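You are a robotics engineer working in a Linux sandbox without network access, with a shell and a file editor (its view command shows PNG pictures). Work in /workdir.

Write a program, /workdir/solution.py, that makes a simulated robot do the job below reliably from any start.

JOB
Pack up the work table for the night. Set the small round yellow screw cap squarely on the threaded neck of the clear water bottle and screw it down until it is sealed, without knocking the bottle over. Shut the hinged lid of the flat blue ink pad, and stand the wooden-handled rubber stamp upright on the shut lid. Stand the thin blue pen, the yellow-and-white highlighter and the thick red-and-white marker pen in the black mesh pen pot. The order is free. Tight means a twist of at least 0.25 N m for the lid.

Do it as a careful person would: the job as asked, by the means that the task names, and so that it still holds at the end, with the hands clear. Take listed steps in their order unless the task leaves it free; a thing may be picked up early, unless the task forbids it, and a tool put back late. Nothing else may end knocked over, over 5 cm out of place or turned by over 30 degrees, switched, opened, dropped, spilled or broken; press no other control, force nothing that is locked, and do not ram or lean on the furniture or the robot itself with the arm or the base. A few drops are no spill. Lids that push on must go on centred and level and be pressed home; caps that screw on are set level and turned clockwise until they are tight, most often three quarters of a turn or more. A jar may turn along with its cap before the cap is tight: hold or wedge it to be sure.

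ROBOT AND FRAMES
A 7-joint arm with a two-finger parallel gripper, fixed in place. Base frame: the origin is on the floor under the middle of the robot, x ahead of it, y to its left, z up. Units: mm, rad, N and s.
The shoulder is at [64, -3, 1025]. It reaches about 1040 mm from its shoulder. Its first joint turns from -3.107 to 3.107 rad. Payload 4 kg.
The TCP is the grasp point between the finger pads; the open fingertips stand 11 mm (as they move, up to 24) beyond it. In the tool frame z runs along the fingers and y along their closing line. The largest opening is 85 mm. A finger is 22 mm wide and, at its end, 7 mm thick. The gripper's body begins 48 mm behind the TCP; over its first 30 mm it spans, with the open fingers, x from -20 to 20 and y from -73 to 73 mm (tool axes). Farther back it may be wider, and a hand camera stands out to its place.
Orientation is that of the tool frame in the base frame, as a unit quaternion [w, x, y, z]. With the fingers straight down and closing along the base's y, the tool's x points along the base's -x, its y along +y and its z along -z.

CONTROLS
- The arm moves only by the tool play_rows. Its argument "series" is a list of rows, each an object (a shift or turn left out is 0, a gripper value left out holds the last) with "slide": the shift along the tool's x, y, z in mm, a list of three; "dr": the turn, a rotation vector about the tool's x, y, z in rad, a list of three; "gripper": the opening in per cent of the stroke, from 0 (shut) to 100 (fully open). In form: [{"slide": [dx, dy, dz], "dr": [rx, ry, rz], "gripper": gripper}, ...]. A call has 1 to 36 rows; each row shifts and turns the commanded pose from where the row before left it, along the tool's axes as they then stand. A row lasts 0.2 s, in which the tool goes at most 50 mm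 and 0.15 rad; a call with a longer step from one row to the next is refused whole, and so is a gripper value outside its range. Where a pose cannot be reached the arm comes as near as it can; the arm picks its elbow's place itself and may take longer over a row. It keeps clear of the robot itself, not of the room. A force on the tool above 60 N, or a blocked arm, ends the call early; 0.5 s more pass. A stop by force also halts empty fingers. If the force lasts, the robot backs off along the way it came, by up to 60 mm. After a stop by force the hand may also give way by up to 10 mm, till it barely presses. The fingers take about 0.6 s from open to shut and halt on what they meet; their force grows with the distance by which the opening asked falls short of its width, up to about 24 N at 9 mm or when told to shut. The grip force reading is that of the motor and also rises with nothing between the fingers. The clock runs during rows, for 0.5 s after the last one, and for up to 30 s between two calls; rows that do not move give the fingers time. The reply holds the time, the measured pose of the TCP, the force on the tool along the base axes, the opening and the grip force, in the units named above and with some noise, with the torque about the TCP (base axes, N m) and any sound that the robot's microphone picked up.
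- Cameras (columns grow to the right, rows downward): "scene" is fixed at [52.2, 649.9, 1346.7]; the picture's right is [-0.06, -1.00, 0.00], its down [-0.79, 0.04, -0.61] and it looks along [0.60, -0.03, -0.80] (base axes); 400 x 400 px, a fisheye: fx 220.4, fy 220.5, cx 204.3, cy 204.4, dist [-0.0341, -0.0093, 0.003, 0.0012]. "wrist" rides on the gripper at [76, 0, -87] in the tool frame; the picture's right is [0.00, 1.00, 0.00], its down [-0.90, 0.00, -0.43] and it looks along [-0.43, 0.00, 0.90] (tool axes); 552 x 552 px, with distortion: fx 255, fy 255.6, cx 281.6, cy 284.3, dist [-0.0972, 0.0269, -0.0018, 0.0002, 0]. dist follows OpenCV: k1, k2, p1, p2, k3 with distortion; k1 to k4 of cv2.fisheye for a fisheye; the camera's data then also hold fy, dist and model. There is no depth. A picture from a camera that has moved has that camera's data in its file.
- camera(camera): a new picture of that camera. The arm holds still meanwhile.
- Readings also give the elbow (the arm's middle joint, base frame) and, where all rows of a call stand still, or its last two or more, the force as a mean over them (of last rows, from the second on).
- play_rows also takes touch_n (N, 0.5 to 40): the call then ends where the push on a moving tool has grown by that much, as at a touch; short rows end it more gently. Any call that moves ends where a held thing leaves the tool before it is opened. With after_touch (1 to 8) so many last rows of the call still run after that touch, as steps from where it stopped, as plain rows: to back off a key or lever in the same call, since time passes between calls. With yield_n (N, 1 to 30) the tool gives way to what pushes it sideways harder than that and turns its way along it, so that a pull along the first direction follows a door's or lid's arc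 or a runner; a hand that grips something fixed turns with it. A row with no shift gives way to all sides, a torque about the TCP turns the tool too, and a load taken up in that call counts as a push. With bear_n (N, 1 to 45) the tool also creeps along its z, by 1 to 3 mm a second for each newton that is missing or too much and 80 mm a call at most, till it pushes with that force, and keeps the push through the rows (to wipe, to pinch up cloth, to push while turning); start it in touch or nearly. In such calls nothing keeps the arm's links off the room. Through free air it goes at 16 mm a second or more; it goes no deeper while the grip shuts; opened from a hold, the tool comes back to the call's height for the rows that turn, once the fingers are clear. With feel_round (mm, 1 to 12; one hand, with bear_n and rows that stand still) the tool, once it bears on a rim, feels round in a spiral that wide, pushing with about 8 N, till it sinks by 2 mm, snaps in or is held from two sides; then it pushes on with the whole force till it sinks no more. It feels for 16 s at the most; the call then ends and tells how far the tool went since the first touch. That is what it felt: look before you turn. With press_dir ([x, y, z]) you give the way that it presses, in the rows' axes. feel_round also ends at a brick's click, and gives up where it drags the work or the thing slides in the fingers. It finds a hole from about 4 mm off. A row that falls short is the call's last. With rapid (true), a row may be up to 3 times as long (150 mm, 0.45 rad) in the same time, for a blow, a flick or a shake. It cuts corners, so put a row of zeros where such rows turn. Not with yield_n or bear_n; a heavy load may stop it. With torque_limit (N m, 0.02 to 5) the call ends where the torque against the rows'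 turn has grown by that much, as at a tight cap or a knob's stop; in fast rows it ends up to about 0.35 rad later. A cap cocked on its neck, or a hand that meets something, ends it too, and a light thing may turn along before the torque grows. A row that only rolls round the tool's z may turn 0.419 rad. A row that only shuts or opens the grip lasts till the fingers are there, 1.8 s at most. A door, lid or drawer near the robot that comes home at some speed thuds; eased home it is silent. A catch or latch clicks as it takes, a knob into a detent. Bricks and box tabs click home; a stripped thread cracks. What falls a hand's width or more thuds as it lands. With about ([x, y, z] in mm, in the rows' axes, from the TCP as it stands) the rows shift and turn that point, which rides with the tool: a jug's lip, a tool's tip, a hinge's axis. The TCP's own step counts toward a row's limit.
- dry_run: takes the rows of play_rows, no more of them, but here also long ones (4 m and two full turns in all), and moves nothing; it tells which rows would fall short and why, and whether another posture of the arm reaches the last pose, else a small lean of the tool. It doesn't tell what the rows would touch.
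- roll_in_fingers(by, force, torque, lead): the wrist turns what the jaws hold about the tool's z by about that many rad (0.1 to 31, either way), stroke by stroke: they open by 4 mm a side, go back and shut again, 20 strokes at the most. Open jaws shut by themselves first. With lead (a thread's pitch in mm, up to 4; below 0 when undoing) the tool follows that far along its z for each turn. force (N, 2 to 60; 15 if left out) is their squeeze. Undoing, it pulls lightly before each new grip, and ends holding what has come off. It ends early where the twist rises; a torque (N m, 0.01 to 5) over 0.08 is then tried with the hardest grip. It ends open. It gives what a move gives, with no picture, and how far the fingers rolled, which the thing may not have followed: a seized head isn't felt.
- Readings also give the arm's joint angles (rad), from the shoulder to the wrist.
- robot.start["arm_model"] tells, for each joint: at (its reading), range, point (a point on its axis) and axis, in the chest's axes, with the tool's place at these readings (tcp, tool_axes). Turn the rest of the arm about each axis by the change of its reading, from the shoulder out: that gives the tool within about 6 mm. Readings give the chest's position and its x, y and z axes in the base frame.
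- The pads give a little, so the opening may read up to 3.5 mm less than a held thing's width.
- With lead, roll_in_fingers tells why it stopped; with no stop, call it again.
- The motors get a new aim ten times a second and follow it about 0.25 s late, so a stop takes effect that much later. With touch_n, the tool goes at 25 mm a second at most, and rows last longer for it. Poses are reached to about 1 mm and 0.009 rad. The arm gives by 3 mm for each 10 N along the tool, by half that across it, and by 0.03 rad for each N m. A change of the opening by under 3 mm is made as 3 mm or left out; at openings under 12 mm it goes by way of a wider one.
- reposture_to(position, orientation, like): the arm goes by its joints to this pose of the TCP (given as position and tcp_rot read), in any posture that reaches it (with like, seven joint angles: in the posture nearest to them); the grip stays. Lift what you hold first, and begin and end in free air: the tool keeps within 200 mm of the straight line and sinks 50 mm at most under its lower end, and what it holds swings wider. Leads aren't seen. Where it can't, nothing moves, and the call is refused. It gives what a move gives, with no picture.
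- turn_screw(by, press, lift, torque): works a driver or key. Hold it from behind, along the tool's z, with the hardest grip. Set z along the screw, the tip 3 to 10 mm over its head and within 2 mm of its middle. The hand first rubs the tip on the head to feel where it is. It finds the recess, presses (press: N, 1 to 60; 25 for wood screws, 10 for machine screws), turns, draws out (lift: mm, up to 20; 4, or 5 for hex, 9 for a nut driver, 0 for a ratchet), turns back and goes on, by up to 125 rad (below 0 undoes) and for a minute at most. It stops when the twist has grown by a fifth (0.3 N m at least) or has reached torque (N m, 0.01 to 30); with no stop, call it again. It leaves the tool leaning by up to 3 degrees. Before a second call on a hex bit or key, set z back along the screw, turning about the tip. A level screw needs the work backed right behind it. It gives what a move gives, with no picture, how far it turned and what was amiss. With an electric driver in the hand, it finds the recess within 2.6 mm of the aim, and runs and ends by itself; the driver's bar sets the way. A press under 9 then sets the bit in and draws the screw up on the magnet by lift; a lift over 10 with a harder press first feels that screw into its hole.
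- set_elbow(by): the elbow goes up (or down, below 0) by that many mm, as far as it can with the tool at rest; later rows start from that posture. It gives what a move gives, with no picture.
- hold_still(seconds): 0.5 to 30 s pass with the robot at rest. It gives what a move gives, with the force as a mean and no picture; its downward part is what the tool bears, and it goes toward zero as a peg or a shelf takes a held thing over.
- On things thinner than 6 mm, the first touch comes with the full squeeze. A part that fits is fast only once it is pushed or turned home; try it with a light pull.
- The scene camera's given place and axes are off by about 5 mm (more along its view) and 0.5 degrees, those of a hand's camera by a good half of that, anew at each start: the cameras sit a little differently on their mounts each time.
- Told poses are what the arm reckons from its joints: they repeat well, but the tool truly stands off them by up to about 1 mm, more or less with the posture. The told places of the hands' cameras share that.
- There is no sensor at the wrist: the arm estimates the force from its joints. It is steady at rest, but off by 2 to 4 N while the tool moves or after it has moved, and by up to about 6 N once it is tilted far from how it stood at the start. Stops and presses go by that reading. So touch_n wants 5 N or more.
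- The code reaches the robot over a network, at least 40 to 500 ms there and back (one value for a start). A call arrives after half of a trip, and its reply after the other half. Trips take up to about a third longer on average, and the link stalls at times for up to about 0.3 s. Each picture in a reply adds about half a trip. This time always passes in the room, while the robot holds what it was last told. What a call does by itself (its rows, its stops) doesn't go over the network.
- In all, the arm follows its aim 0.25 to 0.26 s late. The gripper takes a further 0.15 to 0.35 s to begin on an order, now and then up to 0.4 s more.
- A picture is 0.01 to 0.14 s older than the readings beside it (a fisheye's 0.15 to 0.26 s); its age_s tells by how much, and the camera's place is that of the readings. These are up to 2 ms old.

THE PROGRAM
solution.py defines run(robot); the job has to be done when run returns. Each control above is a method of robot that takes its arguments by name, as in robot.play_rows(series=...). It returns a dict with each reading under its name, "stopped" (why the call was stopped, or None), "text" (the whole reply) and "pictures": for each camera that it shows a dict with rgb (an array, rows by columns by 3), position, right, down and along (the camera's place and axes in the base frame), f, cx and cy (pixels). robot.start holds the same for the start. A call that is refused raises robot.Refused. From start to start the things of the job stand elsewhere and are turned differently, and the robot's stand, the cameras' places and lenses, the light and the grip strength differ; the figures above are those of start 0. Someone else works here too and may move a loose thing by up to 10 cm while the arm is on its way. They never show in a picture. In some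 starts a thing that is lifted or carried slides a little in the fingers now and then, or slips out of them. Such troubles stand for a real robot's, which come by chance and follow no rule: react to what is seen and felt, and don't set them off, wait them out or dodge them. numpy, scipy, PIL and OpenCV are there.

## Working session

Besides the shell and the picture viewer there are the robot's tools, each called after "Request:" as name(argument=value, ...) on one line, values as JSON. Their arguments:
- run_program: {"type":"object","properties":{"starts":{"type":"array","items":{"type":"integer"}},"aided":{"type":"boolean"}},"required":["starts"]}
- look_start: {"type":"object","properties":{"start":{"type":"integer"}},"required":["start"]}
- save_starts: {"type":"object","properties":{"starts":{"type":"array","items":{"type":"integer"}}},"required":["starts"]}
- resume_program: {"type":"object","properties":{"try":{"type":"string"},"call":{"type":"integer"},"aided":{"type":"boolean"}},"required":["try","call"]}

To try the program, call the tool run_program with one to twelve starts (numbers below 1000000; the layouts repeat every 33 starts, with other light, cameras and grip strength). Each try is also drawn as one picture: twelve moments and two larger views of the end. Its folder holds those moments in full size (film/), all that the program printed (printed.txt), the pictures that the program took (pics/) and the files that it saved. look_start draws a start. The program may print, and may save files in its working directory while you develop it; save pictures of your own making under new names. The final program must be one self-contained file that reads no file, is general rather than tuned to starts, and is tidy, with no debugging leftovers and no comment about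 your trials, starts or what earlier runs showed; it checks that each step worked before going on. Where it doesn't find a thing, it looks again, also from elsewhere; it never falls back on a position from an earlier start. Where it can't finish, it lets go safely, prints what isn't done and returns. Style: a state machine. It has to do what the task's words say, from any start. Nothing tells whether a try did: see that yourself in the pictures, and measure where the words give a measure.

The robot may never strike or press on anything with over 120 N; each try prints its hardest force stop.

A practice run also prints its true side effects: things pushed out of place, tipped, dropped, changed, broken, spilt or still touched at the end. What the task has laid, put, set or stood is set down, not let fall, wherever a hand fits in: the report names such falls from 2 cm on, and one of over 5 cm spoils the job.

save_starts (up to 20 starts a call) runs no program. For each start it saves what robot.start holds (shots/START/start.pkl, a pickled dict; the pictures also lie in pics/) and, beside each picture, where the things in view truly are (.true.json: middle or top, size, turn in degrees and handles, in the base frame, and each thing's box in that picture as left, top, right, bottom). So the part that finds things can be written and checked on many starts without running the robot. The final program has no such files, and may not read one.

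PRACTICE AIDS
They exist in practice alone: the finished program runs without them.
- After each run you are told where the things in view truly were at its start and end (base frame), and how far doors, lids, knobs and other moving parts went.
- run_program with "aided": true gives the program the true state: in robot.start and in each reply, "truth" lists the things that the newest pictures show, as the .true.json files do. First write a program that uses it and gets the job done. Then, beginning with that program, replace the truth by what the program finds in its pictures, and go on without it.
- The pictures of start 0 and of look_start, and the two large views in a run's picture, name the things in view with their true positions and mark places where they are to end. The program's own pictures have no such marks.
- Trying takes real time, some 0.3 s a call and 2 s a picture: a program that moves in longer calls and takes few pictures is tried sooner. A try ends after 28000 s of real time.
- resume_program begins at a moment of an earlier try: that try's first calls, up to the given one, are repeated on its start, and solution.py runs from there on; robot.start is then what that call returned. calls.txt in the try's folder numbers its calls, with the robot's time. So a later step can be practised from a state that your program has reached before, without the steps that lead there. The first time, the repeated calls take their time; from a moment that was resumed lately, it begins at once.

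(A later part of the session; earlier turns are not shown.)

```bash
cd /workdir && cat src/30_planner* src/40_camera* src/50_things*
```

```text
# ---------------------------------------------------------------------------- keeping clear

CLUTTER_HEIGHT = 35.0
UNSEEN_HEIGHT = 320.0
POSSIBLE_SHIFT = 100.0
NO_LOAD = np.zeros((0, 4))


def finger_balls(width):
    """Balls (x, y, z, radius in tool axes) that cover the fingers and their links."""
    tip, half = fingertip(width), width / 2
    one = [(-6, half + 4, tip - 5, 5.5), (6, half + 4, tip - 5, 5.5), (0, half + 5, tip - 18, 11),
           (0, half + 12, tip - 38, 15), (0, half / 2 + 33, -45, 18), (0, 52, -68, 20)]
    return np.array([(x, side * y, z, r) for x, y, z, r in one for side in (-1, 1)])


BODY_BALLS = np.array([(0, 0, -72, 26), (0, 0, -105, 44), (0, 0, -145, 58), (0, 0, -190, 52),
                       (0, 0, -235, 48), (0, 0, -275, 48), (0, 0, -310, 52), (52, 0, -100, 18),
                       (80, -22, -98, 20), (80, 0, -98, 20), (80, 22, -98, 20)], float)


@dataclass
class Plan:
    """A way of doing a step: the poses to go through in straight lines, and the posture to begin in."""
    poses: list
    cost: float = 0.0
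    detail: object = None
    posture: np.ndarray = None
    room: float = 0.0


class Planner:
    """Chooses postures and joint-space routes that keep the arm off the things on the table."""

    def __init__(self, kinematics, table):
        self.kinematics = kinematics
        self.table = table
        self.fence = 820.0
        self.random = np.random.default_rng(0)

    def balls(self, q, width, load):
        """The balls of the fingers and their load, then those of the hand's body and the forearm."""
        tcp, tool, joints, _ = self.kinematics.forward(q)
        hand = np.vstack([finger_balls(width), load, BODY_BALLS])
        centres = tcp[:, None] + hand[:, :3] @ np.swapaxes(tool, 1, 2)
        shares = np.array([0.2, 0.4, 0.6, 0.8, 1.0])[:, None]
        forearm = joints[:, None, 5] + shares * (joints[:, None, 3] - joints[:, None, 5])
        return np.hstack([centres, forearm]), np.r_[hand[:, 3], [50.0] * 5], len(hand) - len(BODY_BALLS)

    def room(self, q, width, load, posts, travelling=False):
        """The least gap, in each posture, to the upright cylinders in posts (x, y, radius, top).

        Low clutter counts too; the fingers may come down among it, except while travelling.
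        Towards the fence, behind all of the job's things, there may be tall clutter.
        """
        centres, radii, fingers = self.balls(q, width, load)
        gaps = centres[..., 2] - radii - self.table - CLUTTER_HEIGHT
        if not travelling:
            gaps[:, :fingers] = np.inf
        gaps[:, fingers:] += 0.0 if travelling else 10.0
        gaps = np.minimum(gaps, np.maximum((self.fence - centres[..., 0] - radii) / 3.0,
                                           centres[..., 2] - radii - self.table - UNSEEN_HEIGHT))
        for x, y, radius, top in posts:
            beside = np.hypot(centres[..., 0] - x, centres[..., 1] - y) - radius
            above = centres[..., 2] - top
            outside = np.hypot(np.maximum(beside, 0.0), np.maximum(above, 0.0))
            gaps = np.minimum(gaps, outside + np.minimum(np.maximum(beside, above), 0.0) - radii)
        return gaps.min(1)

    def rank(self, plans, width, posts, load=NO_LOAD, q_now=None, least_room=4.0):
        """The plans that can be carried out, with their postures, the best first."""
        if not plans:
            return []
        variants = [(swivel, flip) for swivel in (0.0, -0.7, 0.7) for flip in (1.0, -1.0)]
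        swivel, flip = np.tile(variants, (len(plans), 1)).T
        which = np.repeat(np.arange(len(plans)), len(variants))
        length = max(len(plan.poses) for plan in plans)
        paths = [plan.poses + plan.poses[-1:] * (length - len(plan.poses)) for plan in plans]
        p = np.array([[pose.p for pose in path] for path in paths])
        R = np.array([[pose.R for pose in path] for path in paths])
        first, good = self.kinematics.postures(p[which, 0], R[which, 0], swivel, flip)
        q, room, strain = first, np.full(len(first), np.inf), np.zeros(len(first))
        for i in range(length):
            which, first, q, room, strain = (part[good] for part in (which, first, q, room, strain))
            if not len(q):
                return []
            q, good = self.kinematics.solve(p[which, i], R[which, i], q, 4)
            room = np.minimum(room, self.room(q, width, load, posts))
            good &= (room > least_room) & (np.abs(q[:, 5]) > 0.3)
            near_limit = np.maximum(np.abs(q) - self.kinematics.limits[:, 1] + 0.45, 0.0).sum(1)
            near_singular = np.maximum(0.6 - np.abs(q[:, [3, 5]]), 0.0).sum(1)
            strain = np.maximum(strain, 3.0 * near_limit + 2.0 * near_singular)
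        cost = strain + 0.5 * np.abs(first[:, 2]) + 4.0 * np.exp(-room / 15.0)
        if q_now is not None:
            cost += 0.25 * np.abs(first - q_now).max(1)
        ranked = [replace(plans[which[i]], cost=plans[which[i]].cost + cost[i], posture=first[i], room=room[i])
                  for i in np.flatnonzero(good)]
        return sorted(ranked, key=lambda plan: plan.cost)

    def lifted(self, q, by):
        """A posture like q with the hand higher, drawn in as far as the arm's reach demands."""
        pose = self.kinematics.pose(q)
        inward = np.outer(np.arange(0.0, 201.0, 40.0), -level(bearing(pose.p)))
        count = len(inward)
        found, good = self.kinematics.solve(pose.p + by * UP + inward, np.tile(pose.R, (count, 1, 1)),
                                            np.tile(q, (count, 1)), 12, keep_elbow=True)
        good &= self.regular(found)
        return found[np.argmax(good)] if good.any() else None

    @staticmethod
    def regular(q):
        """Whether the elbow and the wrist are bent enough for the arm to find each posture."""
        return (q[:, 3] > 0.45) & (np.abs(q[:, 5]) > 0.5)

    @staticmethod
    def between(first, second, step=0.03):
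        return np.linspace(first, second, 2 + int(np.abs(second - first).max() / step))

    def route_cost(self, stops, width, load, posts, margin):
        """Time on the way, plus a price for passing low where a thing may have been moved to."""
        q = np.vstack([self.between(a, b) for a, b in zip(stops, stops[1:])])
        posts = [post for post in posts if post[3] > self.table + CLUTTER_HEIGHT]
        room = self.room(q, width, load, posts, travelling=True)
        walked = np.r_[0.0, np.cumsum(np.abs(np.diff(q, axis=0)).max(1))]
        wanted = np.minimum(margin, np.minimum(room[0] - 3.0 + 40.0 * walked,
                                               room[-1] - 3.0 + 40.0 * (walked[-1] - walked)))
        if (room < wanted).any():
            return np.inf
        widened = [(x, y, radius + POSSIBLE_SHIFT, top) for x, y, radius, top in posts]
        exposed = np.clip(1.0 - self.room(q, width, load, widened, travelling=True) / 15.0, 0.0, 4.0)
        path = np.linalg.norm(np.diff(self.kinematics.forward(q)[0], axis=0), axis=1)
        return walked[-1] + 0.15 * len(stops) + 0.004 * (exposed[1:] * path).sum()

    def route(self, start, goal, width, load, posts, direct=True):
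        """The postures to stop at on a free way from start to goal, each a short hop from the last; or None."""
        rises = [[[]] + [[q] for q in (self.lifted(end, by) for by in (90.0, 180.0, 270.0)) if q is not None]
                 for end in (start, goal)]
        ways = [[start, *up, *down, goal] for up, down in itertools.product(*rises) if direct]
        for margin in (30.0, 30.0, 20.0, 12.0):
            costs = [self.route_cost(stops, width, load, posts, margin) for stops in ways]
            if min(costs, default=np.inf) < np.inf:
                stops = ways[int(np.argmin(costs))]
                return [q for a, b in zip(stops, stops[1:]) for q in self.hops(a, b)]
            ways = [[start, *rises[0][self.random.integers(len(rises[0]))], self.detour(start, goal),
                     *rises[1][self.random.integers(len(rises[1]))], goal] for _ in range(40)]
        return None

    def detour(self, start, goal):
        """A random posture between two others, with the arm drawn up."""
        q = start + self.random.uniform(0.2, 0.8) * (goal - start) + self.random.normal(0.0, 0.2, 7)
        q[1], q[3] = self.random.uniform(-0.1, 0.4), self.random.uniform(0.9, 1.7)
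        q[5] = math.copysign(max(abs(q[5]), 0.7), q[5])
        return np.clip(q, self.kinematics.limits[:, 0] + 0.15, self.kinematics.limits[:, 1] - 0.15)

    def hops(self, start, goal):
        """Split a joint move until the TCP stays near a straight line in each part, as the arm requires."""
        path = self.kinematics.forward(self.between(start, goal, 0.1))[0]
        bulge = np.linalg.norm(path - np.linspace(path[0], path[-1], len(path)), axis=1).max()
        if bulge < 120.0 and path[:, 2].min() > min(path[0, 2], path[-1, 2]) - 25.0:
            return [goal]
        middles = start + np.outer((0.5, 0.4, 0.6, 0.3, 0.7, 0.2, 0.8), goal - start)
        middle = middles[np.argmax(self.regular(middles))]
        return self.hops(start, middle) + self.hops(middle, goal)


# ---------------------------------------------------------------------------- the hand camera

def box(x, y, z):
    """The corners of a box, given its range along each axis."""
    return np.array(list(itertools.product(x, y, z)), float)


def fill_outline(canvas, pixels, value):
    """Fill the convex outline of some points, placed to a sixteenth of a pixel."""
    outline = cv2.convexHull(np.rint(np.clip(pixels, -4000, 4000) * 16).astype(np.int32))
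    cv2.fillConvexPoly(canvas, outline, value, cv2.LINE_8, 4)


def sample(picture, pixels):
    """The values of a picture at these pixels; zero outside it."""
    u, v = (pixels[..., i].astype(np.float32).reshape(-1, pixels.shape[-2]) for i in (0, 1))
    return cv2.remap(picture, u, v, cv2.INTER_LINEAR).reshape(pixels.shape[:-1] + picture.shape[2:])


def hand_outline(width):
    """Convex pieces, in tool axes, that cover what the camera sees of its own hand."""
    tip, half = fingertip(width), width / 2
    pad = box((-12.0, 12.0), (half - 1.0, half + 9.0), (tip - 40.0, tip + 1.5))
    link = np.vstack([box((-15.0, 15.0), (half + 3.0, half + 20.0), (tip - 36.0,)),
                      box((-20.0, 20.0), (half / 2 + 5.0, 76.0), (-52.0, -62.0))])
    knuckle = np.vstack([box((-21.0, 21.0), (half + 2.0, half + 14.0), (tip - 38.0,)),
                         box((-21.0, 21.0), (2.0, 40.0), (-70.0,))])
    body = np.vstack([box((-21.0, 21.0), (-42.0, 42.0), (-47.0,)), box((-40.0, 42.0), (-76.0, 76.0), (-88.0,))])
    return [body] + [piece * (1, side, 1) for piece in (pad, link, knuckle) for side in (-1, 1)]


class View:
    """A picture of the hand camera with its lens and its place."""

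    def __init__(self, picture, tool, width):
        self.rgb = np.asarray(picture["rgb"])
        self.size = self.rgb.shape[:2]
        self.tool = tool
        self.told = self.camera = Pose(np.array(picture["position"], float),
                                       Rotation.from_matrix(np.column_stack(
                                           [picture[axis] for axis in ("right", "down", "along")])).as_matrix())
        self.focal = np.array([picture["f"], picture.get("fy", picture["f"])])
        self.centre = np.array([picture["cx"], picture["cy"]])
        self.dist = np.array(picture.get("dist", np.zeros(5)), float)
        self.free = np.ones(self.size, np.uint8)
        self.evidence = []
        self.hide([tool.to_base(piece) for piece in hand_outline(width)])
        self.evidence = colour_evidence(self)

    def hide(self, pieces):
        """Leave out the part of the picture that these convex pieces cover."""
        hidden = np.zeros(self.size, np.uint8)
        for piece in pieces:
            fill_outline(hidden, self.project(piece), 1)
        self.free = self.free & (1 - cv2.dilate(hidden, np.ones((5, 5), np.uint8)))
        self.evidence = [layer * self.free for layer in self.evidence]

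    def set_mount(self, mount):
        """Correct the told place by the mount's error: a turn and a shift in the camera's axes."""
        self.camera = Pose(self.told.to_base(mount[3:]), self.told.R @ turn(mount[:3]))

    def project(self, points):
        local = self.camera.to_tool(points)
        depth = np.maximum(local[..., 2], 0.5 * np.hypot(local[..., 0], local[..., 1]) + 1e-6)
        x, y = local[..., 0] / depth, local[..., 1] / depth
        k1, k2, p1, p2, k3 = self.dist
        r2 = x * x + y * y
        scale = 1.0 + r2 * (k1 + r2 * (k2 + r2 * k3)) + 2.0 * (p1 * y + p2 * x)
        return np.stack([x * scale + p2 * r2, y * scale + p1 * r2], -1) * self.focal + self.centre

    def sights(self, pixels):
        """The directions of pixels, in the camera's axes."""
        plain = ((pixels - self.centre) / self.focal).reshape(-1, 1, 2).astype(float)
        flat = cv2.undistortPointsIter(plain, np.eye(3), self.dist, None, None, (cv2.TERM_CRITERIA_COUNT, 12, 0))
        return np.concatenate([flat, np.ones((len(flat), 1, 1))], 2).reshape(pixels.shape[:-1] + (3,))

    def meet_level(self, sights, z):
        """Where lines of sight come down to the height z."""
        rays = sights @ self.camera.R.T
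        return self.camera.p + rays * ((z - self.camera.p[2]) / np.minimum(rays[..., 2:], -0.05))

    def pixel_grid(self, step):
        rows, columns = np.mgrid[0:self.size[0]:step, 0:self.size[1]:step]
        return np.dstack([columns, rows]).astype(float)

    def texture(self, fine, coarse):
        """The picture's detail between two scales, at an even contrast."""
        grey = np.log(self.rgb.astype(np.float32).sum(2) + 30.0)
        detail = cv2.GaussianBlur(grey, (0, 0), fine) - cv2.GaussianBlur(grey, (0, 0), coarse)
        return detail / np.sqrt(cv2.GaussianBlur(detail ** 2, (0, 0), 2.0 * coarse) + 1e-4)


def sweep_for_table(views):
    """The height at which the pictures agree best with each other."""
    textures = [view.texture(3.0, 10.0) * view.free for view in views]
    grid = views[0].pixel_grid(6)
    sights = views[0].sights(grid)
    heights = min(view.camera.p[2] for view in views) - np.arange(250.0, 750.0, 6.0)
    agreement = np.zeros(len(heights))
    for first, second in itertools.combinations(range(len(views)), 2):
        own = sample(textures[first], grid)
        for i, z in enumerate(heights):
            other = sample(textures[second], views[second].project(views[first].meet_level(sights, z)))
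            agreement[i] += (own * other).sum()
    return heights[np.argmax(agreement)]


def match_table(first, second, table):
    """The lines of sight from two views to the same spots on the table top."""
    grid = first.pixel_grid(1)
    into_second = second.project(first.meet_level(first.sights(grid), table))
    shared = cv2.erode(first.free & sample(second.free, into_second), np.ones((21, 21), np.uint8), borderValue=0)
    own, other = (np.clip(128.0 + 45.0 * texture, 0, 255).astype(np.uint8) for texture in
                  (first.texture(1.0, 5.0), sample(second.texture(1.0, 5.0), into_second)))
    spots = cv2.goodFeaturesToTrack(own, 400, 0.02, 10, mask=shared, blockSize=9)
    if spots is None:
        return np.zeros((2, 0, 3))
    found, _, error = cv2.calcOpticalFlowPyrLK(own, other, spots, None, winSize=(21, 21), maxLevel=2)
    back = cv2.calcOpticalFlowPyrLK(other, own, found, None, winSize=(21, 21), maxLevel=2)[0]
    good = (np.linalg.norm(back - spots, axis=2)[:, 0] < 0.3) & (error[:, 0] < 30.0)
    if not good.any():
        return np.zeros((2, 0, 3))
    there = second.project(first.meet_level(first.sights(found[good, 0]), table))
    return first.sights(spots[good, 0]), second.sights(there)


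def calibrate(views):
    """The mount's error and the table's height that make the pictures of the table top agree."""
    spread = np.array([0.005, 0.005, 0.005, 2.5, 2.5, 2.5])
    best = np.r_[np.zeros(6), sweep_for_table(views)]
    for tolerance in (0.01, 0.003, 0.002):
        matches = [(first, second, *match_table(first, second, best[6]))
                   for first, second in itertools.combinations(views, 2)]

        def misfit(guess):
            for view in views:
                view.set_mount(guess[:6] * spread)
            gaps = np.concatenate([(first.meet_level(a, guess[6]) - second.meet_level(b, guess[6]))[:, :2]
                                   / (first.camera.p[2] - guess[6]) for first, second, a, b in matches])
            return np.r_[np.arctan(gaps / tolerance).ravel(), guess[:6]]

        best = least_squares(misfit, best).x
    agreeing = np.sum(np.abs(misfit(best)) < 0.6) // 2
    say("calib", agreeing, best[:3] * spread[:3] * 57.3, best[3:6] * spread[3:], best[6])  #DEV
    if agreeing < 150:
        raise Trouble("the pictures of the table do not agree")
    return best[:6] * spread, best[6]


# ---------------------------------------------------------------------------- the things

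def turned(*profile):
    """A convex round body about z, from (height, radius) pairs."""
    angles = np.linspace(0.0, 2 * math.pi, 20, endpoint=False)
    return np.array([(radius * math.cos(a), radius * math.sin(a), z) for z, radius in profile for a in angles])


def hoop(inner, outer, bottom, top):
    """A ring about z, as convex pieces."""
    corners = np.stack([turned((z, radius)) for radius in (inner, outer) for z in (bottom, top)], 1)
    return list(np.hstack([corners, np.roll(corners, 1, 0)]))


@dataclass(frozen=True, eq=False)
class Thing:
    """A thing in one of the forms in which it can rest. Its origin is in the part that is searched for."""
    name: str
    pieces: list        # (colour, convex piece) pairs that pictures are compared with
    bulk: np.ndarray    # (x, y, z, radius): balls that cover a loose thing, or else tops of upright cylinders
    rest: float         # the height of its origin over what it rests on
    radius: float       # half its largest extent
    sure: float         # the least agreement with the pictures that counts as finding it
    width: float = 0.0  # its width between the fingers, if it is a loose thing
    headings: int = 1   # in how many headings it is searched for
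    pitch: float = 0.0  # how far it is turned from upright

    def at(self, pose):
        return [(colour, pose.to_base(piece)) for colour, piece in self.pieces]

    def posts_at(self, pose):
        """Upright cylinders (x, y, radius, top) that the hand keeps off."""
        centres, radii = pose.to_base(self.bulk[:, :3]), self.bulk[:, 3]
        return list(np.column_stack([centres[:, :2], radii, centres[:, 2] + radii * (self.width > 0.0)]))


def upright(name, rest, pieces, bulk, **more):
    """A thing whose pieces and bulk are given from its foot up."""
    return Thing(name, [(colour, piece - rest * UP) for colour, piece in pieces],
                 np.array(bulk, float) - (0.0, 0.0, rest, 0.0), rest, **more)


def lying_pen(name, length, radius, sure, *bands):
    along = np.linspace(radius - length / 2, length / 2 - radius, 8)
    return Thing(name, [(colour, turned((start, radius), (end, radius))) for colour, start, end in bands],
                 np.array([(0.0, 0.0, z, radius + 1.0) for z in along]), radius, length / 2, sure,
                 width=2 * radius, headings=36, pitch=-math.pi / 2)


CAP_SEAT, SEALED_TOP = 207.0, 217.0
POT_INSIDE, POT_FLOOR, POT_RIM, PEN_TOPS = 36.0, 7.0, 98.0, 150.0
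PAD_HEIGHT = 15.5
HINGE, LID_REACH, LID_THICKNESS = np.array([0.0, 36.0, 0.0]), 72.0, 6.5

CAP = upright("cap", 6.5, [("yellow", turned((0.0, 16.0), (11.5, 16.0), (13.0, 14.5)))],
              [(x, y, 6.5, 8.0) for x in (-7, 7) for y in (-7, 7)], radius=16.0, sure=0.8, width=32.0)
OPEN_CAP = replace(CAP, pitch=-math.pi)
CAP_ON_EDGE = replace(CAP, pitch=-math.pi / 2, rest=16.0, headings=18)

BOTTLE = upright("bottle", 199.0, [("yellow", piece) for piece in hoop(14.0, 16.3, 196.7, 201.7)],
                 [(0, 0, 170, 33), (0, 0, 190, 25), (0, 0, 220, 17)], radius=33.0, sure=0.35)
CAPPED_BOTTLE = upright("bottle", 212.0, [("yellow", turned((196.7, 16.3), (201.7, 16.3))),
                                          ("yellow", turned((205.0, 16.0), (216.5, 16.0), (218.0, 14.5)))],
                        [(0, 0, 170, 33), (0, 0, 190, 25), (0, 0, 220, 17)], radius=33.0, sure=0.7)

POT = upright("pen pot", 5.0, [("black", piece) for piece in [turned((0.0, 39.0), (POT_FLOOR, 39.0)),
                                                             *hoop(POT_INSIDE, 40.5, POT_RIM - 5.0, POT_RIM)]],
              [(0, 0, POT_RIM, 41)], radius=41.0, sure=0.55)

STAMP = upright("stamp", 62.0, [("maroon", turned((20.0, 6.5), (40.0, 6.5))),
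                                ("maroon", turned((38.0, 6.5), (52.0, 11.5), (63.0, 13.6), (70.0, 12.0), (75.0, 6.0)))],
                [(0, 0, 62, 14), (0, 0, 38, 10), *((x, y, 11, 14) for x in (-15, 15) for y in (-15, 15))],
                radius=37.0, sure=0.6, width=28.0)
LYING_STAMP = replace(STAMP, pitch=-math.pi / 2, rest=13.6, radius=45.0, headings=24)

PAD_BULK = [(x, y, PAD_HEIGHT, 23) for x in (-38, 0, 38) for y in (-19, 19)]
SHUT_PAD = upright("ink pad", 9.0, [("black", box((-55.0, 55.0), (-36.0, 36.0), (0.0, PAD_HEIGHT)))],
                   PAD_BULK, radius=66.0, sure=0.55, headings=36)
PAD = upright("ink pad", 9.0, [("black", box((-55.0, 55.0), (-36.0, 36.0), (0.0, 8.0))),
                               ("blue", box((-50.3, 50.3), (-31.0, 31.0), (10.0,)))],
              PAD_BULK + [(x, 52, 82, 20) for x in (-42, -14, 14, 42)], radius=66.0, sure=0.55, headings=36)

MARKER = lying_pen("marker pen", 134.0, 9.0, 0.5, ("red", -67.0, -51.0), ("white", -51.0, 13.0), ("red", 13.0, 67.0))
HIGHLIGHTER = lying_pen("highlighter", 121.0, 8.5, 0.5,
                        ("yellow", -60.5, -45.0), ("white", -45.0, 11.0), ("yellow", 11.0, 60.5))
THIN_PEN = lying_pen("thin pen", 142.0, 5.0, 0.42, ("blue", -62.0, 22.0), ("black", 22.0, 54.0))
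PENS = (MARKER, HIGHLIGHTER, THIN_PEN)

FALLEN_FORMS = {CAP: (CAP, OPEN_CAP, CAP_ON_EDGE), STAMP: (STAMP, LYING_STAMP)}


def lid_pose(angle):
    """The axes of the pad's lid when it is open by angle: from the hinge, -y runs along it and z out of its back."""
    return Pose(HINGE, turn([-angle, 0.0, 0.0]))


@dataclass(frozen=True)
class Sighting:
    """How a thing rests, and how well its shape suits the pictures there."""
    form: Thing
    x: float
    y: float
    support: float
    heading: float = 0.0
    pitch: float = 0.0
    lid: float = 0.0
    agreement: float = 0.0

    @property
    def pose(self):
        return Pose(np.array([self.x, self.y, self.support + self.form.rest]),
                    turn(self.heading * UP) @ turn([0.0, self.form.pitch + self.pitch, 0.0]))

    def pieces(self):
        pose = self.pose
        pieces = self.form.at(pose)
        if self.form is PAD:
            lid = box((-55.0, 55.0), (-LID_REACH, 0.0), (0.0, LID_THICKNESS))
            pieces.append(("black", pose.carrying(lid_pose(self.lid)).to_base(lid)))
        return pieces
```

```bash
cd /workdir && cat src/60_finding* src/70_scene*
```

```text
# ---------------------------------------------------------------------------- finding things

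COLOURS = ("yellow", "red", "maroon", "blue", "black", "white")
MAP_STEP = 2.0


def colour_evidence(view):
    """For each colour, how surely each pixel shows it: from -1 to 1, and 0 where the hand hides it."""
    red, green, blue = np.moveaxis(np.log(view.rgb.astype(np.float32) + 8.0), 2, 0)
    warm, cool = red - green, blue - green
    tint = warm + 0.83 * cool
    wood = (warm > 0.2) & (np.abs(tint) < 0.1) & (view.free > 0)
    light = green - np.median(np.r_[green[wood], [math.log(135.0)] * 2000])
    glare = np.clip((view.rgb[..., 0] - 240.0) / 12.0, 0.0, 1.0)
    tests = {"yellow": [(-tint - 0.13 - 0.09 * glare) / 0.07, (warm + 0.12) / 0.06, (light + 0.9) / 0.2],
             "red": [(tint - 0.5) / 0.2],
             "maroon": [(tint - 0.16) / 0.08, (0.8 - tint) / 0.15],
             "blue": [(cool - warm - 0.15) / 0.15],
             "black": [(-light - 0.18) / 0.12, (0.25 - warm) / 0.08, (0.3 + warm - cool) / 0.1],
             "white": [(light - 0.2) / 0.1, (cool + 0.18) / 0.08, (0.2 - warm) / 0.1]}
    return [(np.clip(np.min(tests[colour], 0), -1.0, 1.0) * view.free).astype(np.float32) for colour in COLOURS]


def paint(size, pieces, pixels, depths):
    """A map of which colour (counted from 1) each pixel should show; near pieces hide far ones."""
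    canvas = np.zeros(size, np.uint8)
    for i in np.argsort(depths)[::-1]:
        fill_outline(canvas, pixels[i], COLOURS.index(pieces[i][0]) + 1)
    return canvas


class Window:
    """The part of a view round a thing, scaled to a handy size, to compare shapes with."""

    def __init__(self, view, pieces):
        self.view = view
        points = np.vstack([piece for _, piece in pieces])
        pixels = view.project(points)
        per_mm = view.focal[0] / np.linalg.norm(points.mean(0) - view.camera.p)
        self.corner = pixels.min(0) - 14.0 * per_mm
        span = pixels.max(0) + 14.0 * per_mm - self.corner
        self.zoom = math.sqrt(20000.0 / span.prod())
        self.blur, self.rim = (1.0 + per_mm) * self.zoom, 5.0 * per_mm * self.zoom
        columns, rows = np.meshgrid(*(np.arange(length * self.zoom) for length in span))
        grid = np.dstack([columns, rows]) / self.zoom + self.corner
        self.free = sample(view.free, grid) > 0
        self.evidence = np.stack([np.zeros(self.free.shape)] + [sample(layer, grid) for layer in view.evidence])
        self.index = np.arange(self.free.size).reshape(self.free.shape)

    def paint(self, pieces):
        points = np.vstack([piece for _, piece in pieces])
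        starts = np.cumsum([0] + [len(piece) for _, piece in pieces])
        pixels = np.split((self.view.project(points) - self.corner) * self.zoom, starts[1:-1])
        middles = np.add.reduceat(points, starts[:-1]) / np.diff(starts)[:, None]
        return paint(self.free.shape, pieces, pixels, np.linalg.norm(middles - self.view.camera.p, axis=1))

    def support(self, pieces):
        """The number of the picture's pixels that speak for this shape, less those against it."""
        return self.evidence.take(self.paint(pieces) * np.int64(self.free.size) + self.index).sum() / self.zoom ** 2

    def in_sight(self, pieces):
        painted = self.paint(pieces) > 0
        return (painted & self.free).sum() / max(painted.sum(), 1)

    def agreement(self, pieces):
        """Near 1 where each part shows its colour and that colour ends at the outline."""
        painted = self.paint(pieces)
        layers = [layer for layer in np.unique(painted[self.free]) if layer]
        if not layers:
            return 0.0
        away, nearest = distance_transform_edt(painted == 0, return_indices=True)
        shown = (self.evidence.take(painted[tuple(nearest)] * np.int64(self.free.size) + self.index) + 1.0) / 2
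        inside = [shown[(painted == layer) & self.free].mean() for layer in layers]
        around = shown[(away > self.blur) & (away < self.blur + self.rim) & self.free]
        return float(np.prod(inside) ** (1.0 / len(inside)) - around.sum() / max(len(around), 1))


def fit(views, shape, start, steps, least_in_sight=0.5, stiffness=0.0):
    """The numbers near start for which shape(numbers) suits the views best, and how well (0 to 1)."""
    start, steps = np.asarray(start, float), np.asarray(steps, float)
    change = np.zeros(len(start))

    def cost(change):
        pieces = shape(start + change * steps)
        return stiffness * (change @ change) - sum(window.support(pieces) for window in windows)

    for size in (1.0, -0.3):
        pieces = shape(start + change * steps)
        windows = [window for window in (Window(view, pieces) for view in views)
                   if window.in_sight(pieces) > least_in_sight]
        if not windows:
            return start, 0.0
        simplex = change + np.vstack([np.zeros(len(start)), size * np.eye(len(start))])
        change = minimize(cost, change, method="Nelder-Mead",
                          options={"initial_simplex": simplex, "xatol": 0.06 * abs(size), "fatol": np.inf}).x
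    best = start + change * steps
    agreements = sorted(window.agreement(shape(best)) for window in windows)
    return best, float(np.mean(agreements[len(agreements) // 2:]))


def template(form, heading):
    """Weights for each colour's map that pick out a thing as seen from straight above."""
    pieces = form.at(Sighting(form, 0.0, 0.0, 0.0, heading).pose)
    half = math.ceil((form.radius + 12.0) / MAP_STEP)
    painted = paint((2 * half + 1,) * 2, pieces, [piece[:, :2] / MAP_STEP + half for _, piece in pieces],
                    [-piece[:, 2].max() for _, piece in pieces])
    around = cv2.dilate(painted, np.ones((9, 9), np.uint8)) > cv2.dilate(painted, np.ones((3, 3), np.uint8))
    around &= painted == 0
    layers = [layer for layer in np.unique(painted) if layer]
    return {layer - 1: ((painted == layer) / np.sum(painted == layer) - around / around.sum()) / len(layers)
            for layer in layers}


def likely_places(form, views, support, middle, reach, count=4):
    """Rough sightings within reach of middle, where the views, seen from above, look like the thing."""
    offsets = np.arange(-reach - form.radius, reach + form.radius, MAP_STEP)
    x, y = np.meshgrid(middle[0] + offsets, middle[1] + offsets)
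    pixels = [view.project(np.dstack([x, y, np.full(x.shape, support + form.rest)])) for view in views]
    seen = sum(sample(view.free, at).astype(np.float32) for view, at in zip(views, pixels))
    maps = {layer: sum(sample(view.evidence[layer] + view.free, at) for view, at in zip(views, pixels)) / (seen + 0.5)
            for layer in template(form, 0.0)}
    headings = np.linspace(0.0, 2 * math.pi, form.headings, endpoint=False)
    scores = np.stack([sum(cv2.filter2D(maps[layer], -1, weights) for layer, weights in template(form, heading).items())
                       for heading in headings])
    best, places = np.where(np.hypot(x - middle[0], y - middle[1]) < reach, scores.max(0), 0.0), []
    while len(places) < count and best.max() > 0.12:
        i = np.unravel_index(np.argmax(best), best.shape)
        places.append(Sighting(form, x[i], y[i], support, headings[np.argmax(scores[:, i[0], i[1]])]))
        best[np.hypot(x - x[i], y - y[i]) < 25.0] = 0.0
    if form is PAD:
        return [replace(place, heading=place.heading + flip, lid=1.8) for place in places for flip in (0.0, math.pi)]
    return places


def refine(rough, views, fallen=False):
    """Fit a sighting to the views. A fallen thing may also lie on something else, or lean on it."""
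    form = rough.form
    steps = {"x": 4.0, "y": 4.0}
    if form.headings > 1:
        steps["heading"] = 0.08
    if form is PAD:
        steps["lid"] = 0.25
    if fallen:
        steps["support"] = 5.0
        if form in (*PENS, LYING_STAMP):
            steps["pitch"] = 0.15

    def sighting(numbers):
        return replace(rough, **dict(zip(steps, numbers)))

    best, agreement = fit(views, lambda numbers: sighting(numbers).pieces(),
                          [getattr(rough, name) for name in steps], list(steps.values()))
    return replace(sighting(best), agreement=agreement)


def search(forms, views, support, middle, reach, fallen=False):
    """Sightings of a thing in any of these forms within reach of middle, the best first."""
    found = [refine(rough, views, fallen) for form in forms
             for rough in likely_places(form, views, support, middle, reach)]
    return sorted(found, key=lambda sighting: -sighting.agreement)


# ---------------------------------------------------------------------------- what the robot knows

# Where the camera surveys the table from: x, y, height over the shoulder, heading and tilt.
SURVEY = ((400, -80, 265, 0.0, 0.3), (400, 200, 265, 0.2, 0.3), (340, 470, 265, 0.5, 0.3),
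          (520, 330, 205, 1.9, 0.0), (620, 220, 245, 0.3, 0.5), (580, 60, 205, -1.3, 0.0))
WORK_MIDDLE, WORK_REACH = (600.0, 200.0), 600.0
HEADINGS = np.linspace(0.0, 2 * math.pi, 18, endpoint=False)


class Hold:
    """A thing between the fingers: x and z of its origin in tool axes, and the hand's tilt that makes it upright."""

    def __init__(self, seen, hand):
        inner = hand.seeing(seen.pose)
        self.form = seen.form
        self.origin = seen.pose.p
        self.numbers = self.as_taken = np.array([inner.p[0], inner.p[2], math.atan2(inner.R[0, 2], -inner.R[2, 2])])
        self.first_seen = None

    @staticmethod
    def pose_for(numbers):
        x, z, slant = numbers
        return Pose(np.array([x, 0.0, z]), aimed(0.0).T @ turn([0.0, slant, 0.0]))

    @property
    def pose(self):
        return self.pose_for(self.numbers)

    def setting(self, origin, heading, pitches=(0.0,)):
        """The hand's pose that brings the thing's origin to a place, at the handiest of these pitches."""
        tilt = min((wrapped(self.numbers[2] - pitch) for pitch in pitches), key=abs)
        return Pose.putting(self.pose.p, origin, aimed(heading, tilt))

    def balls(self):
        return np.column_stack([self.pose.to_base(self.form.bulk[:, :3]), self.form.bulk[:, 3]])

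    def watch(self, view):
        """Follow a slide in the fingers, by comparing the thing in this view with the first one."""
        def shape(numbers):
            return self.form.at(view.tool.carrying(self.pose_for(numbers)))

        start = self.numbers if self.first_seen is None else self.first_seen + self.numbers - self.as_taken
        seen, agreement = fit([view], shape, start, (2.0, 2.0, 0.06), least_in_sight=0.2, stiffness=3.0)
        if self.first_seen is None:
            self.first_seen = seen
        pixels = [view.project(np.vstack([piece for _, piece in shape(numbers)])) for numbers in (seen, start)]
        moved = np.linalg.norm(pixels[0] - pixels[1], axis=1).mean()
        watched(self, view, seen, agreement, moved)  #DEV
        view.hide([piece for _, piece in shape(seen)])


class Scene:
    """What has been seen of the table, the looks that keep it up to date, and the ways across it."""

    def __init__(self, robot):
        self.robot = robot
        self.arm = Arm(robot)
        kinematics = Kinematics(robot.start)
        self.shoulder = kinematics.shoulder
        self.planner = Planner(kinematics, table=self.shoulder[2] - 25.0)
        self.mount = None
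        self.known = {}
        self.lost = {}
        self.free_places = []
        self.in_pot = np.zeros((0, 2))
        self.hold = None

    @property
    def table(self):
        return self.planner.table

    def place(self, thing, height=0.0):
        """The point at a height over the table where a thing was last seen."""
        return at_height(self.known[thing].pose.p, self.table + height)

    def note_table(self, felt):
        """Take over the table's height from a touch; the camera sits that much further along its view."""
        rise, self.planner.table = felt - self.table, felt
        self.mount[5] -= rise
        self.known = {thing: replace(seen, support=seen.support + rise) for thing, seen in self.known.items()}

    def lose(self, thing, near):
        """Note that a thing has to be looked for again, first near a place."""
        self.known.pop(thing, None)
        self.lost[thing] = at_height(near, self.table)

    # ---- getting about

    def posts(self, without=()):
        posts = [post for thing, seen in self.known.items() if thing not in without
                 for post in seen.form.posts_at(seen.pose)]
        if len(self.in_pot) and POT in self.known and POT not in without:
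            posts.append((*self.place(POT)[:2], 55.0, self.table + PEN_TOPS))
        return posts

    def rank(self, plans, without=(), hold=None):
        """The plans that can be carried out with the hand as it is, or with this hold, the best first."""
        hold = hold or self.hold
        width = hold.form.width + 12.0 if hold else self.arm.width
        return self.planner.rank(plans, width, self.posts(without), hold.balls() if hold else NO_LOAD, self.arm.q)

    def go(self, plans, without=()):
        """Go to the beginning of the best plan that there is a way to, and return that plan."""
        arm, planner = self.arm, self.planner
        load = self.hold.balls() if self.hold else NO_LOAD
        for plan in self.rank(plans, without)[:6]:
            for direct in (True, False):
                route = planner.route(arm.q, plan.posture, arm.width, load, self.posts(), direct)
                if not route:
                    break
                say("go", len(route), "room", plan.room, "cost", plan.cost, plan.posture)  #DEV
                if all(arm.take_posture(q, planner.kinematics.pose(q)) for q in route):
                    return plan
        raise Trouble("the arm has no free way there")

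    # ---- looking

    def photograph(self):
        reply = self.robot.camera(camera="wrist")
        keep(reply, self.arm, "", self)  #DEV
        view = View(reply["pictures"]["wrist"], self.arm.pose, self.arm.width)
        if self.mount is not None:
            view.set_mount(self.mount)
        if self.hold:
            self.hold.watch(view)
        return view

    def survey(self):
        """Pictures of the whole table from high up, each time from other places; the first calibrate the camera."""
        views = []
        for x, y, height, heading, tilt in SURVEY:
            camera = np.array([x, y, self.shoulder[2] + height])
            if self.mount is not None:
                camera += self.planner.random.uniform(-60.0, 60.0, 3) * (1.0, 1.0, 0.0)
            self.go([Plan([Pose.putting(HAND_CAMERA, camera - inward * level(bearing(camera)), aimed(heading, tilt))],
                          inward / 20.0) for inward in (0.0, 30.0, 60.0, 120.0)])
            views.append(self.photograph())
        if self.mount is None:
            self.mount, self.planner.table = calibrate(views)
        return views

    def overlook(self, place, distance, slant=0.0, unlike=None):
        """A picture of a place from above, at about this distance and slant, and from another side than a view."""
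        plans = []
        for heading, tilt, further in itertools.product(HEADINGS, (0.0, 0.2, 0.4, 0.6, 0.8), (0.0, 60.0, 140.0)):
            camera = place - (distance + further) * aimed(heading, tilt - 0.15)[:, 2]
            cost = 3.0 * abs(tilt - 0.15 - slant) + further / 60.0
            if unlike:
                cost += max(0.0, 4.0 - 10.0 * apart(camera, unlike.camera.p) / distance)
            plans.append(Plan([Pose.putting(HAND_CAMERA, camera, aimed(heading, tilt))], cost))
        self.go(plans)
        return self.photograph()

    def look_round(self, place, distance):
        """Two pictures of a place, from above and at a slant."""
        above = self.overlook(place, distance)
        return [above, self.overlook(place, distance, 0.45, unlike=above)]

    def accept(self, thing, found):
        """Note the best of some sightings if it is good enough, and tell whether it is."""
        report(self, thing, found)  #DEV
        if not found or found[0].agreement < found[0].form.sure:
            return False
        self.known[thing] = found[0]
        self.lost.pop(thing, None)
        self.planner.fence = max(self.planner.fence, found[0].x + 145.0)
        return True

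    def track(self, thing, views):
        """Tell whether the views show a known thing, where it was or moved aside, and note where."""
        last = self.known[thing]
        found = [refine(last, views)]
        if found[0].agreement < last.form.sure + 0.15 or apart(found[0].pose.p, last.pose.p) > 6.0:
            found += search([last.form], views, last.support, last.pose.p, POSSIBLE_SHIFT + 30.0)
        return self.accept(thing, sorted(found, key=lambda sighting: -sighting.agreement))

    def locate(self, thing, forms):
        """Search for a thing near where it was lost, then all over the table; tell whether it was found."""
        near, views = self.lost.get(thing), []
        for middle, reach in ([] if near is None else [(near, 250.0)]) + [(WORK_MIDDLE, WORK_REACH)]:
            views += self.survey() if middle is WORK_MIDDLE else self.look_round(middle, 400.0)
            candidates = search(forms, views, self.table, middle, reach)
            report(self, thing, candidates)  #DEV
            for _ in range(2):
                candidates = [one for one in candidates if one.agreement > 0.55 * one.form.sure]
                if not candidates:
                    break
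                if self.inspect(thing, forms, candidates[0].pose.p):
                    return True
                candidates = [one for one in candidates if apart(one.pose.p, candidates[0].pose.p) > 45.0]
        return False

    def inspect(self, thing, forms, place):
        """Look closely at what may be the thing, to see how it rests; tell whether it is the thing."""
        views = self.look_round(place, 250.0)
        found = search(forms, views, self.table, place, 45.0, fallen=thing.width > 0.0)
        if found and abs(found[0].support - self.table) < 4.0:
            flat = found[0].form in PENS and abs(found[0].pitch) < 0.1
            found[0] = refine(replace(found[0], support=self.table, pitch=0.0 if flat else found[0].pitch), views)
        return self.accept(thing, found)

    def approach(self, thing, ways, without=()):
        """Go to the beginning of the best of ways() and look at the thing; return the plan, fitted to what is seen."""
        for _ in range(4):
            before = self.known[thing]
            plan = self.go(ways(), without)
            view = self.photograph()
            if self.track(thing, [view]):
                old, new = before.pose, self.known[thing].pose
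                distance, angle = old.off(new)
                if distance < 10.0 and angle < 0.15:
                    return replace(plan, poses=[new.carrying(old.seeing(pose)) for pose in plan.poses])
            elif not self.track(thing, [self.overlook(before.pose.p, 380.0, unlike=view)]):
                self.lose(thing, before.pose.p)
                raise Trouble(f"the {thing.name} is not where it was seen")
        raise Trouble(f"the {thing.name} is not seen in one place for long")

    def pinpoint(self, thing, poses):
        """Measure a round thing from several sides of the hand's axis; the camera's own error is the same in each.

        Return the correction to what the last view alone says.
        """
        views, seen = [], []
        for pose in poses:
            self.arm.move(pose)
            self.arm.rest()
            views.append(self.photograph())
            seen.append(refine(self.known[thing], views[-1:]))

        def misfit(guess):
            place = at_height(guess, seen[0].pose.p[2])
            return np.concatenate([view.project(place) + guess[2:] - view.project(one.pose.p)
                                   for view, one in zip(views, seen)])

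        best = least_squares(misfit, [seen[0].x, seen[0].y, 0.0, 0.0])
        say("pinpoint", best.x, np.abs(best.fun).max(), [round(s.agreement, 2) for s in seen], DEV["truth"].get("water bottle", {}).get("centre"), "axis", self.arm.pose.R[:, 2])  #DEV
        if min(one.agreement for one in seen) < seen[0].form.sure or np.abs(best.fun).max() > 1.5:
            raise Trouble(f"the {thing.name} is not seen in the same place each time")
        self.known[thing] = replace(seen[0], x=best.x[0], y=best.x[1])
        return self.known[thing].pose.p - seen[-1].pose.p

    def look_into_pot(self):
        """The pens that stand in the pot; note as well which spots in it are taken."""
        views = self.look_round(self.place(POT, POT_RIM), 230.0)
        if not self.track(POT, views):
            self.lose(POT, self.place(POT))
            raise Trouble("the pen pot is not where it was seen")
        pot, areas = self.place(POT), dict.fromkeys(PENS, 0.0)
        layers = {pen: COLOURS.index(pen.pieces[0][0]) for pen in PENS}
        for view, pen in itertools.product(views, PENS):
            inside = np.zeros(view.size, np.uint8)
            fill_outline(inside, view.project(pot + turned((POT_FLOOR, 30.0), (POT_RIM, POT_INSIDE))), 1)
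            per_pixel = (np.linalg.norm(pot + POT_RIM * UP - view.camera.p) / view.focal[0]) ** 2
            areas[pen] += per_pixel * np.sum(inside & (view.evidence[layers[pen]] > 0.3))
        offsets = np.dstack(np.meshgrid(*[np.arange(-44.0, 45.0, 4.0)] * 2, [PEN_TOPS - 25.0]))
        pixels = views[0].project(pot + offsets)
        taken = np.max([sample(views[0].evidence[layer], pixels) for layer in layers.values()], axis=0) > 0.3
        self.in_pot = offsets[taken & (np.hypot(offsets[..., 0], offsets[..., 1]) < 44.0), :2]
        say("in pot", {pen.name: int(area) for pen, area in areas.items()}, len(self.in_pot))  #DEV
        return {pen for pen, area in areas.items() if area > 60.0}
```

```bash
cd /workdir && cat dev/debug.py dev/build.py dev/ed.py; cat dev/x.py; python3 dev/build.py dev/x.py; tail -5 solution.py
```

```text
# ---- development only
import pickle, os
DEV = {"n": 0, "t": 0.0, "truth": {}, "quiet": False, "held": None}
def note(arm, reply):
    DEV["t"] = reply.get("time_s", DEV["t"])
    take_truth(reply)
    if reply.get("stopped") and "as much as was asked" not in reply["stopped"]: say("STOPPED", reply["stopped"][:90])
    for line in reply["text"].split("\n"):
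        if line.lower().startswith(("sound", "heard")) or "microphone" in line: say("SOUND", line, [k for k in reply if "hear" in k or "sound" in k])
    if "out of reach" in reply["text"]: say("REACH", [l for l in reply["text"].split("\n") if "out of reach" in l])
MINE = ("lid", "water bottle", "rubber stamp", "ink pad", "pen", "pen pot", "highlighter", "marker pen")
def take_truth(reply):
    tr = reply.get("truth")
    if tr:
        DEV["fresh"] = {t["name"]: t for t in tr}
        for n, t in DEV["fresh"].items():
            o = DEV["truth"].get(n)
            if o and n != DEV["held"] and "centre" in t and not n.endswith(" cap") and n != "ink pad lid" and np.linalg.norm(np.subtract(o["centre"], t["centre"])) > 8: say("MOVED", n, o["centre"], "->", t["centre"], o.get("yaw"), t.get("yaw"), t.get("tilt"))
        DEV["truth"].update(DEV["fresh"])
def say(*a):
    if DEV["quiet"]: return
    def f(v):
        if isinstance(v, np.ndarray): return np.array2string(v.round(2 if np.abs(v).max() < 10 else 1), separator=",", suppress_small=True, max_line_width=200).replace(" ", "") if v.size else "[]"
        if isinstance(v, (float, np.floating)): return "%.2f" % v
        return str(v)
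    if __name__ == "sol": print("[%.0f]" % DEV["t"], *[f(v) for v in a], flush=True)
    else:
        with open("log.txt", "a") as log: print("[%.0f]" % DEV["t"], *[f(v) for v in a], file=log)
def form_name(form):
    return [k for k, v in globals().items() if v is form and k.isupper()][0]
def keep(reply, arm, tag="", scene=None):
    import sys
    DEV["held"] = TRUE_NAME.get(scene.hold.form.name, scene.hold.form.name) if scene is not None and scene.hold else None
    take_truth(reply)
    DEV["n"] += 1
    f = sys._getframe(2); tag = tag or f.f_code.co_name
    pic = dict(list(reply["pictures"].values())[0])
    pic["png"] = cv2.imencode(".png", pic.pop("rgb"))[1]
    more = {}
    if scene is not None:
        more = {"mount": None if scene.mount is None else scene.mount.copy(), "table": scene.table,
                "known": {t.name: (form_name(s.form), s.x, s.y, s.support, s.heading, s.pitch, s.lid) for t, s in scene.known.items()},
                "hold": scene.hold and (form_name(scene.hold.form), scene.hold.numbers, scene.hold.as_taken)}
    pickle.dump({"pic": pic, "p": arm.pose.p, "R": arm.pose.R, "q": arm.q, "width": arm.width, "t": DEV["t"], "truth": dict(DEV["truth"]),
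                 "fresh": list(DEV.get("fresh", {})), "tag": tag, **more}, open("v%03d_%s.pkl" % (DEV["n"], tag.replace(" ", "_")), "wb"))
TRUE_NAME = {"cap": "lid", "bottle": "water bottle", "stamp": "rubber stamp", "thin pen": "pen"}
CENTRE = {"highlighter": -6.8, "marker pen": -7.5, "stamp": -25.0}
def report(scene, thing, found):
    if not found: return say("find", thing.name, "NONE", "v%d" % DEV["n"])
    f = found[0]; t = DEV["truth"].get(TRUE_NAME.get(thing.name, thing.name)); err = ""
    if t:
        c = f.pose.to_base([0, 0, CENTRE.get(thing.name, 0.0)]); err = "err %.1f,%.1f" % tuple(c[:2] - t["centre"][:2])
        if thing.width: err += ",%.1f tilt %s" % (c[2] - t["centre"][2], t.get("tilt"))
    second = max([g.agreement for g in found[1:] if apart(g.pose.p, f.pose.p) > 45] + [0])
    others = {form_name(g.form): round(g.agreement, 2) for g in found[::-1] if g.form is not f.form and apart(g.pose.p, f.pose.p) < 45}
    say("find", form_name(f.form), "%.2f/%.2f" % (f.agreement, second), f.pose.p[:2], "%.0f" % math.degrees(f.heading) if f.form.headings > 1 else "",
        "z%.1f p%.2f" % (f.support - scene.table, f.pitch) if abs(f.support - scene.table) > .01 or f.pitch else "", others or "", err, "v%d" % DEV["n"], "LOW" if f.agreement < f.form.sure else "")
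def watched(hold, view, seen, agreement, moved):
    t = DEV["fresh"].get(DEV["held"]) if DEV.get("fresh") else None; err = ""
    if t: err = view.tool.to_tool(t["centre"]) - hold.pose.to_base([0, 0, CENTRE.get(hold.form.name, 0.0)])
    say("held", form_name(hold.form), "%.2f" % agreement, "bias", hold.first_seen - hold.as_taken, "change", seen - hold.first_seen, "px %.1f" % moved, "true", err, "v%d" % DEV["n"])
def rel_yaw(job):
    if not DEV.get("rel"): return ""
    take_truth(job.scene.robot.camera(camera="scene")); take_truth(job.scene.robot.camera(camera="wrist"))
    b, c = DEV["truth"].get("water bottle"), DEV["truth"].get("lid")
    if not b or not c: return ""
    return "rel %d bottle %s yaw %d tilt %s cap %s tilt %s %s" % ((c["yaw"] - b["yaw"]) % 360, b["centre"][:2], b["yaw"], b.get("tilt"), c["centre"], c.get("tilt"), [n for n in ("water bottle", "lid") if n not in DEV["fresh"]])
import glob,sys,re
final='final' in sys.argv
extra=[a for a in sys.argv[1:] if a.endswith('.py')]
parts=[open(f).read() for f in sorted(glob.glob('/workdir/src/*.py'))]
s=''.join(parts)
if final: s=''.join(l for l in s.splitlines(True) if not l.rstrip().endswith('#DEV'))
else: s+='\n\n'+open('/workdir/dev/debug.py').read()+''.join('\n\n'+open(f).read() for f in extra)
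out='/workdir/solution.py' if 'lib' not in sys.argv else '/workdir/dev/sol.py'
open(out,'w').write(s.rstrip('\n')+'\n'); compile(s,'solution.py','exec'); print('built',out,len(s.splitlines()),'lines')
def sub(f,a,b,n=1):
    f='/workdir/src/'+f if not f.startswith('/') else f
    s=open(f).read(); assert s.count(a)==n,(f,a,s.count(a)); open(f,'w').write(s.replace(a,b))
def between(f,a,b,new):
    f='/workdir/src/'+f if not f.startswith('/') else f
    s=open(f).read(); assert s.count(a)==1,(f,a,s.count(a)); i=s.index(a); j=s.index(b,i+1) if b else len(s); open(f,'w').write(s[:i]+new+s[j:])
DEV["tasks"]=["cap"]; DEV["rel"]=1; DEV["stop"]=1
built /workdir/solution.py 1852 lines
    if not b or not c: return ""
    return "rel %d bottle %s yaw %d tilt %s cap %s tilt %s %s" % ((c["yaw"] - b["yaw"]) % 360, b["centre"][:2], b["yaw"], b.get("tilt"), c["centre"], c.get("tilt"), [n for n in ("water bottle", "lid") if n not in DEV["fresh"]])


DEV["tasks"]=["cap"]; DEV["rel"]=1; DEV["stop"]=1
```

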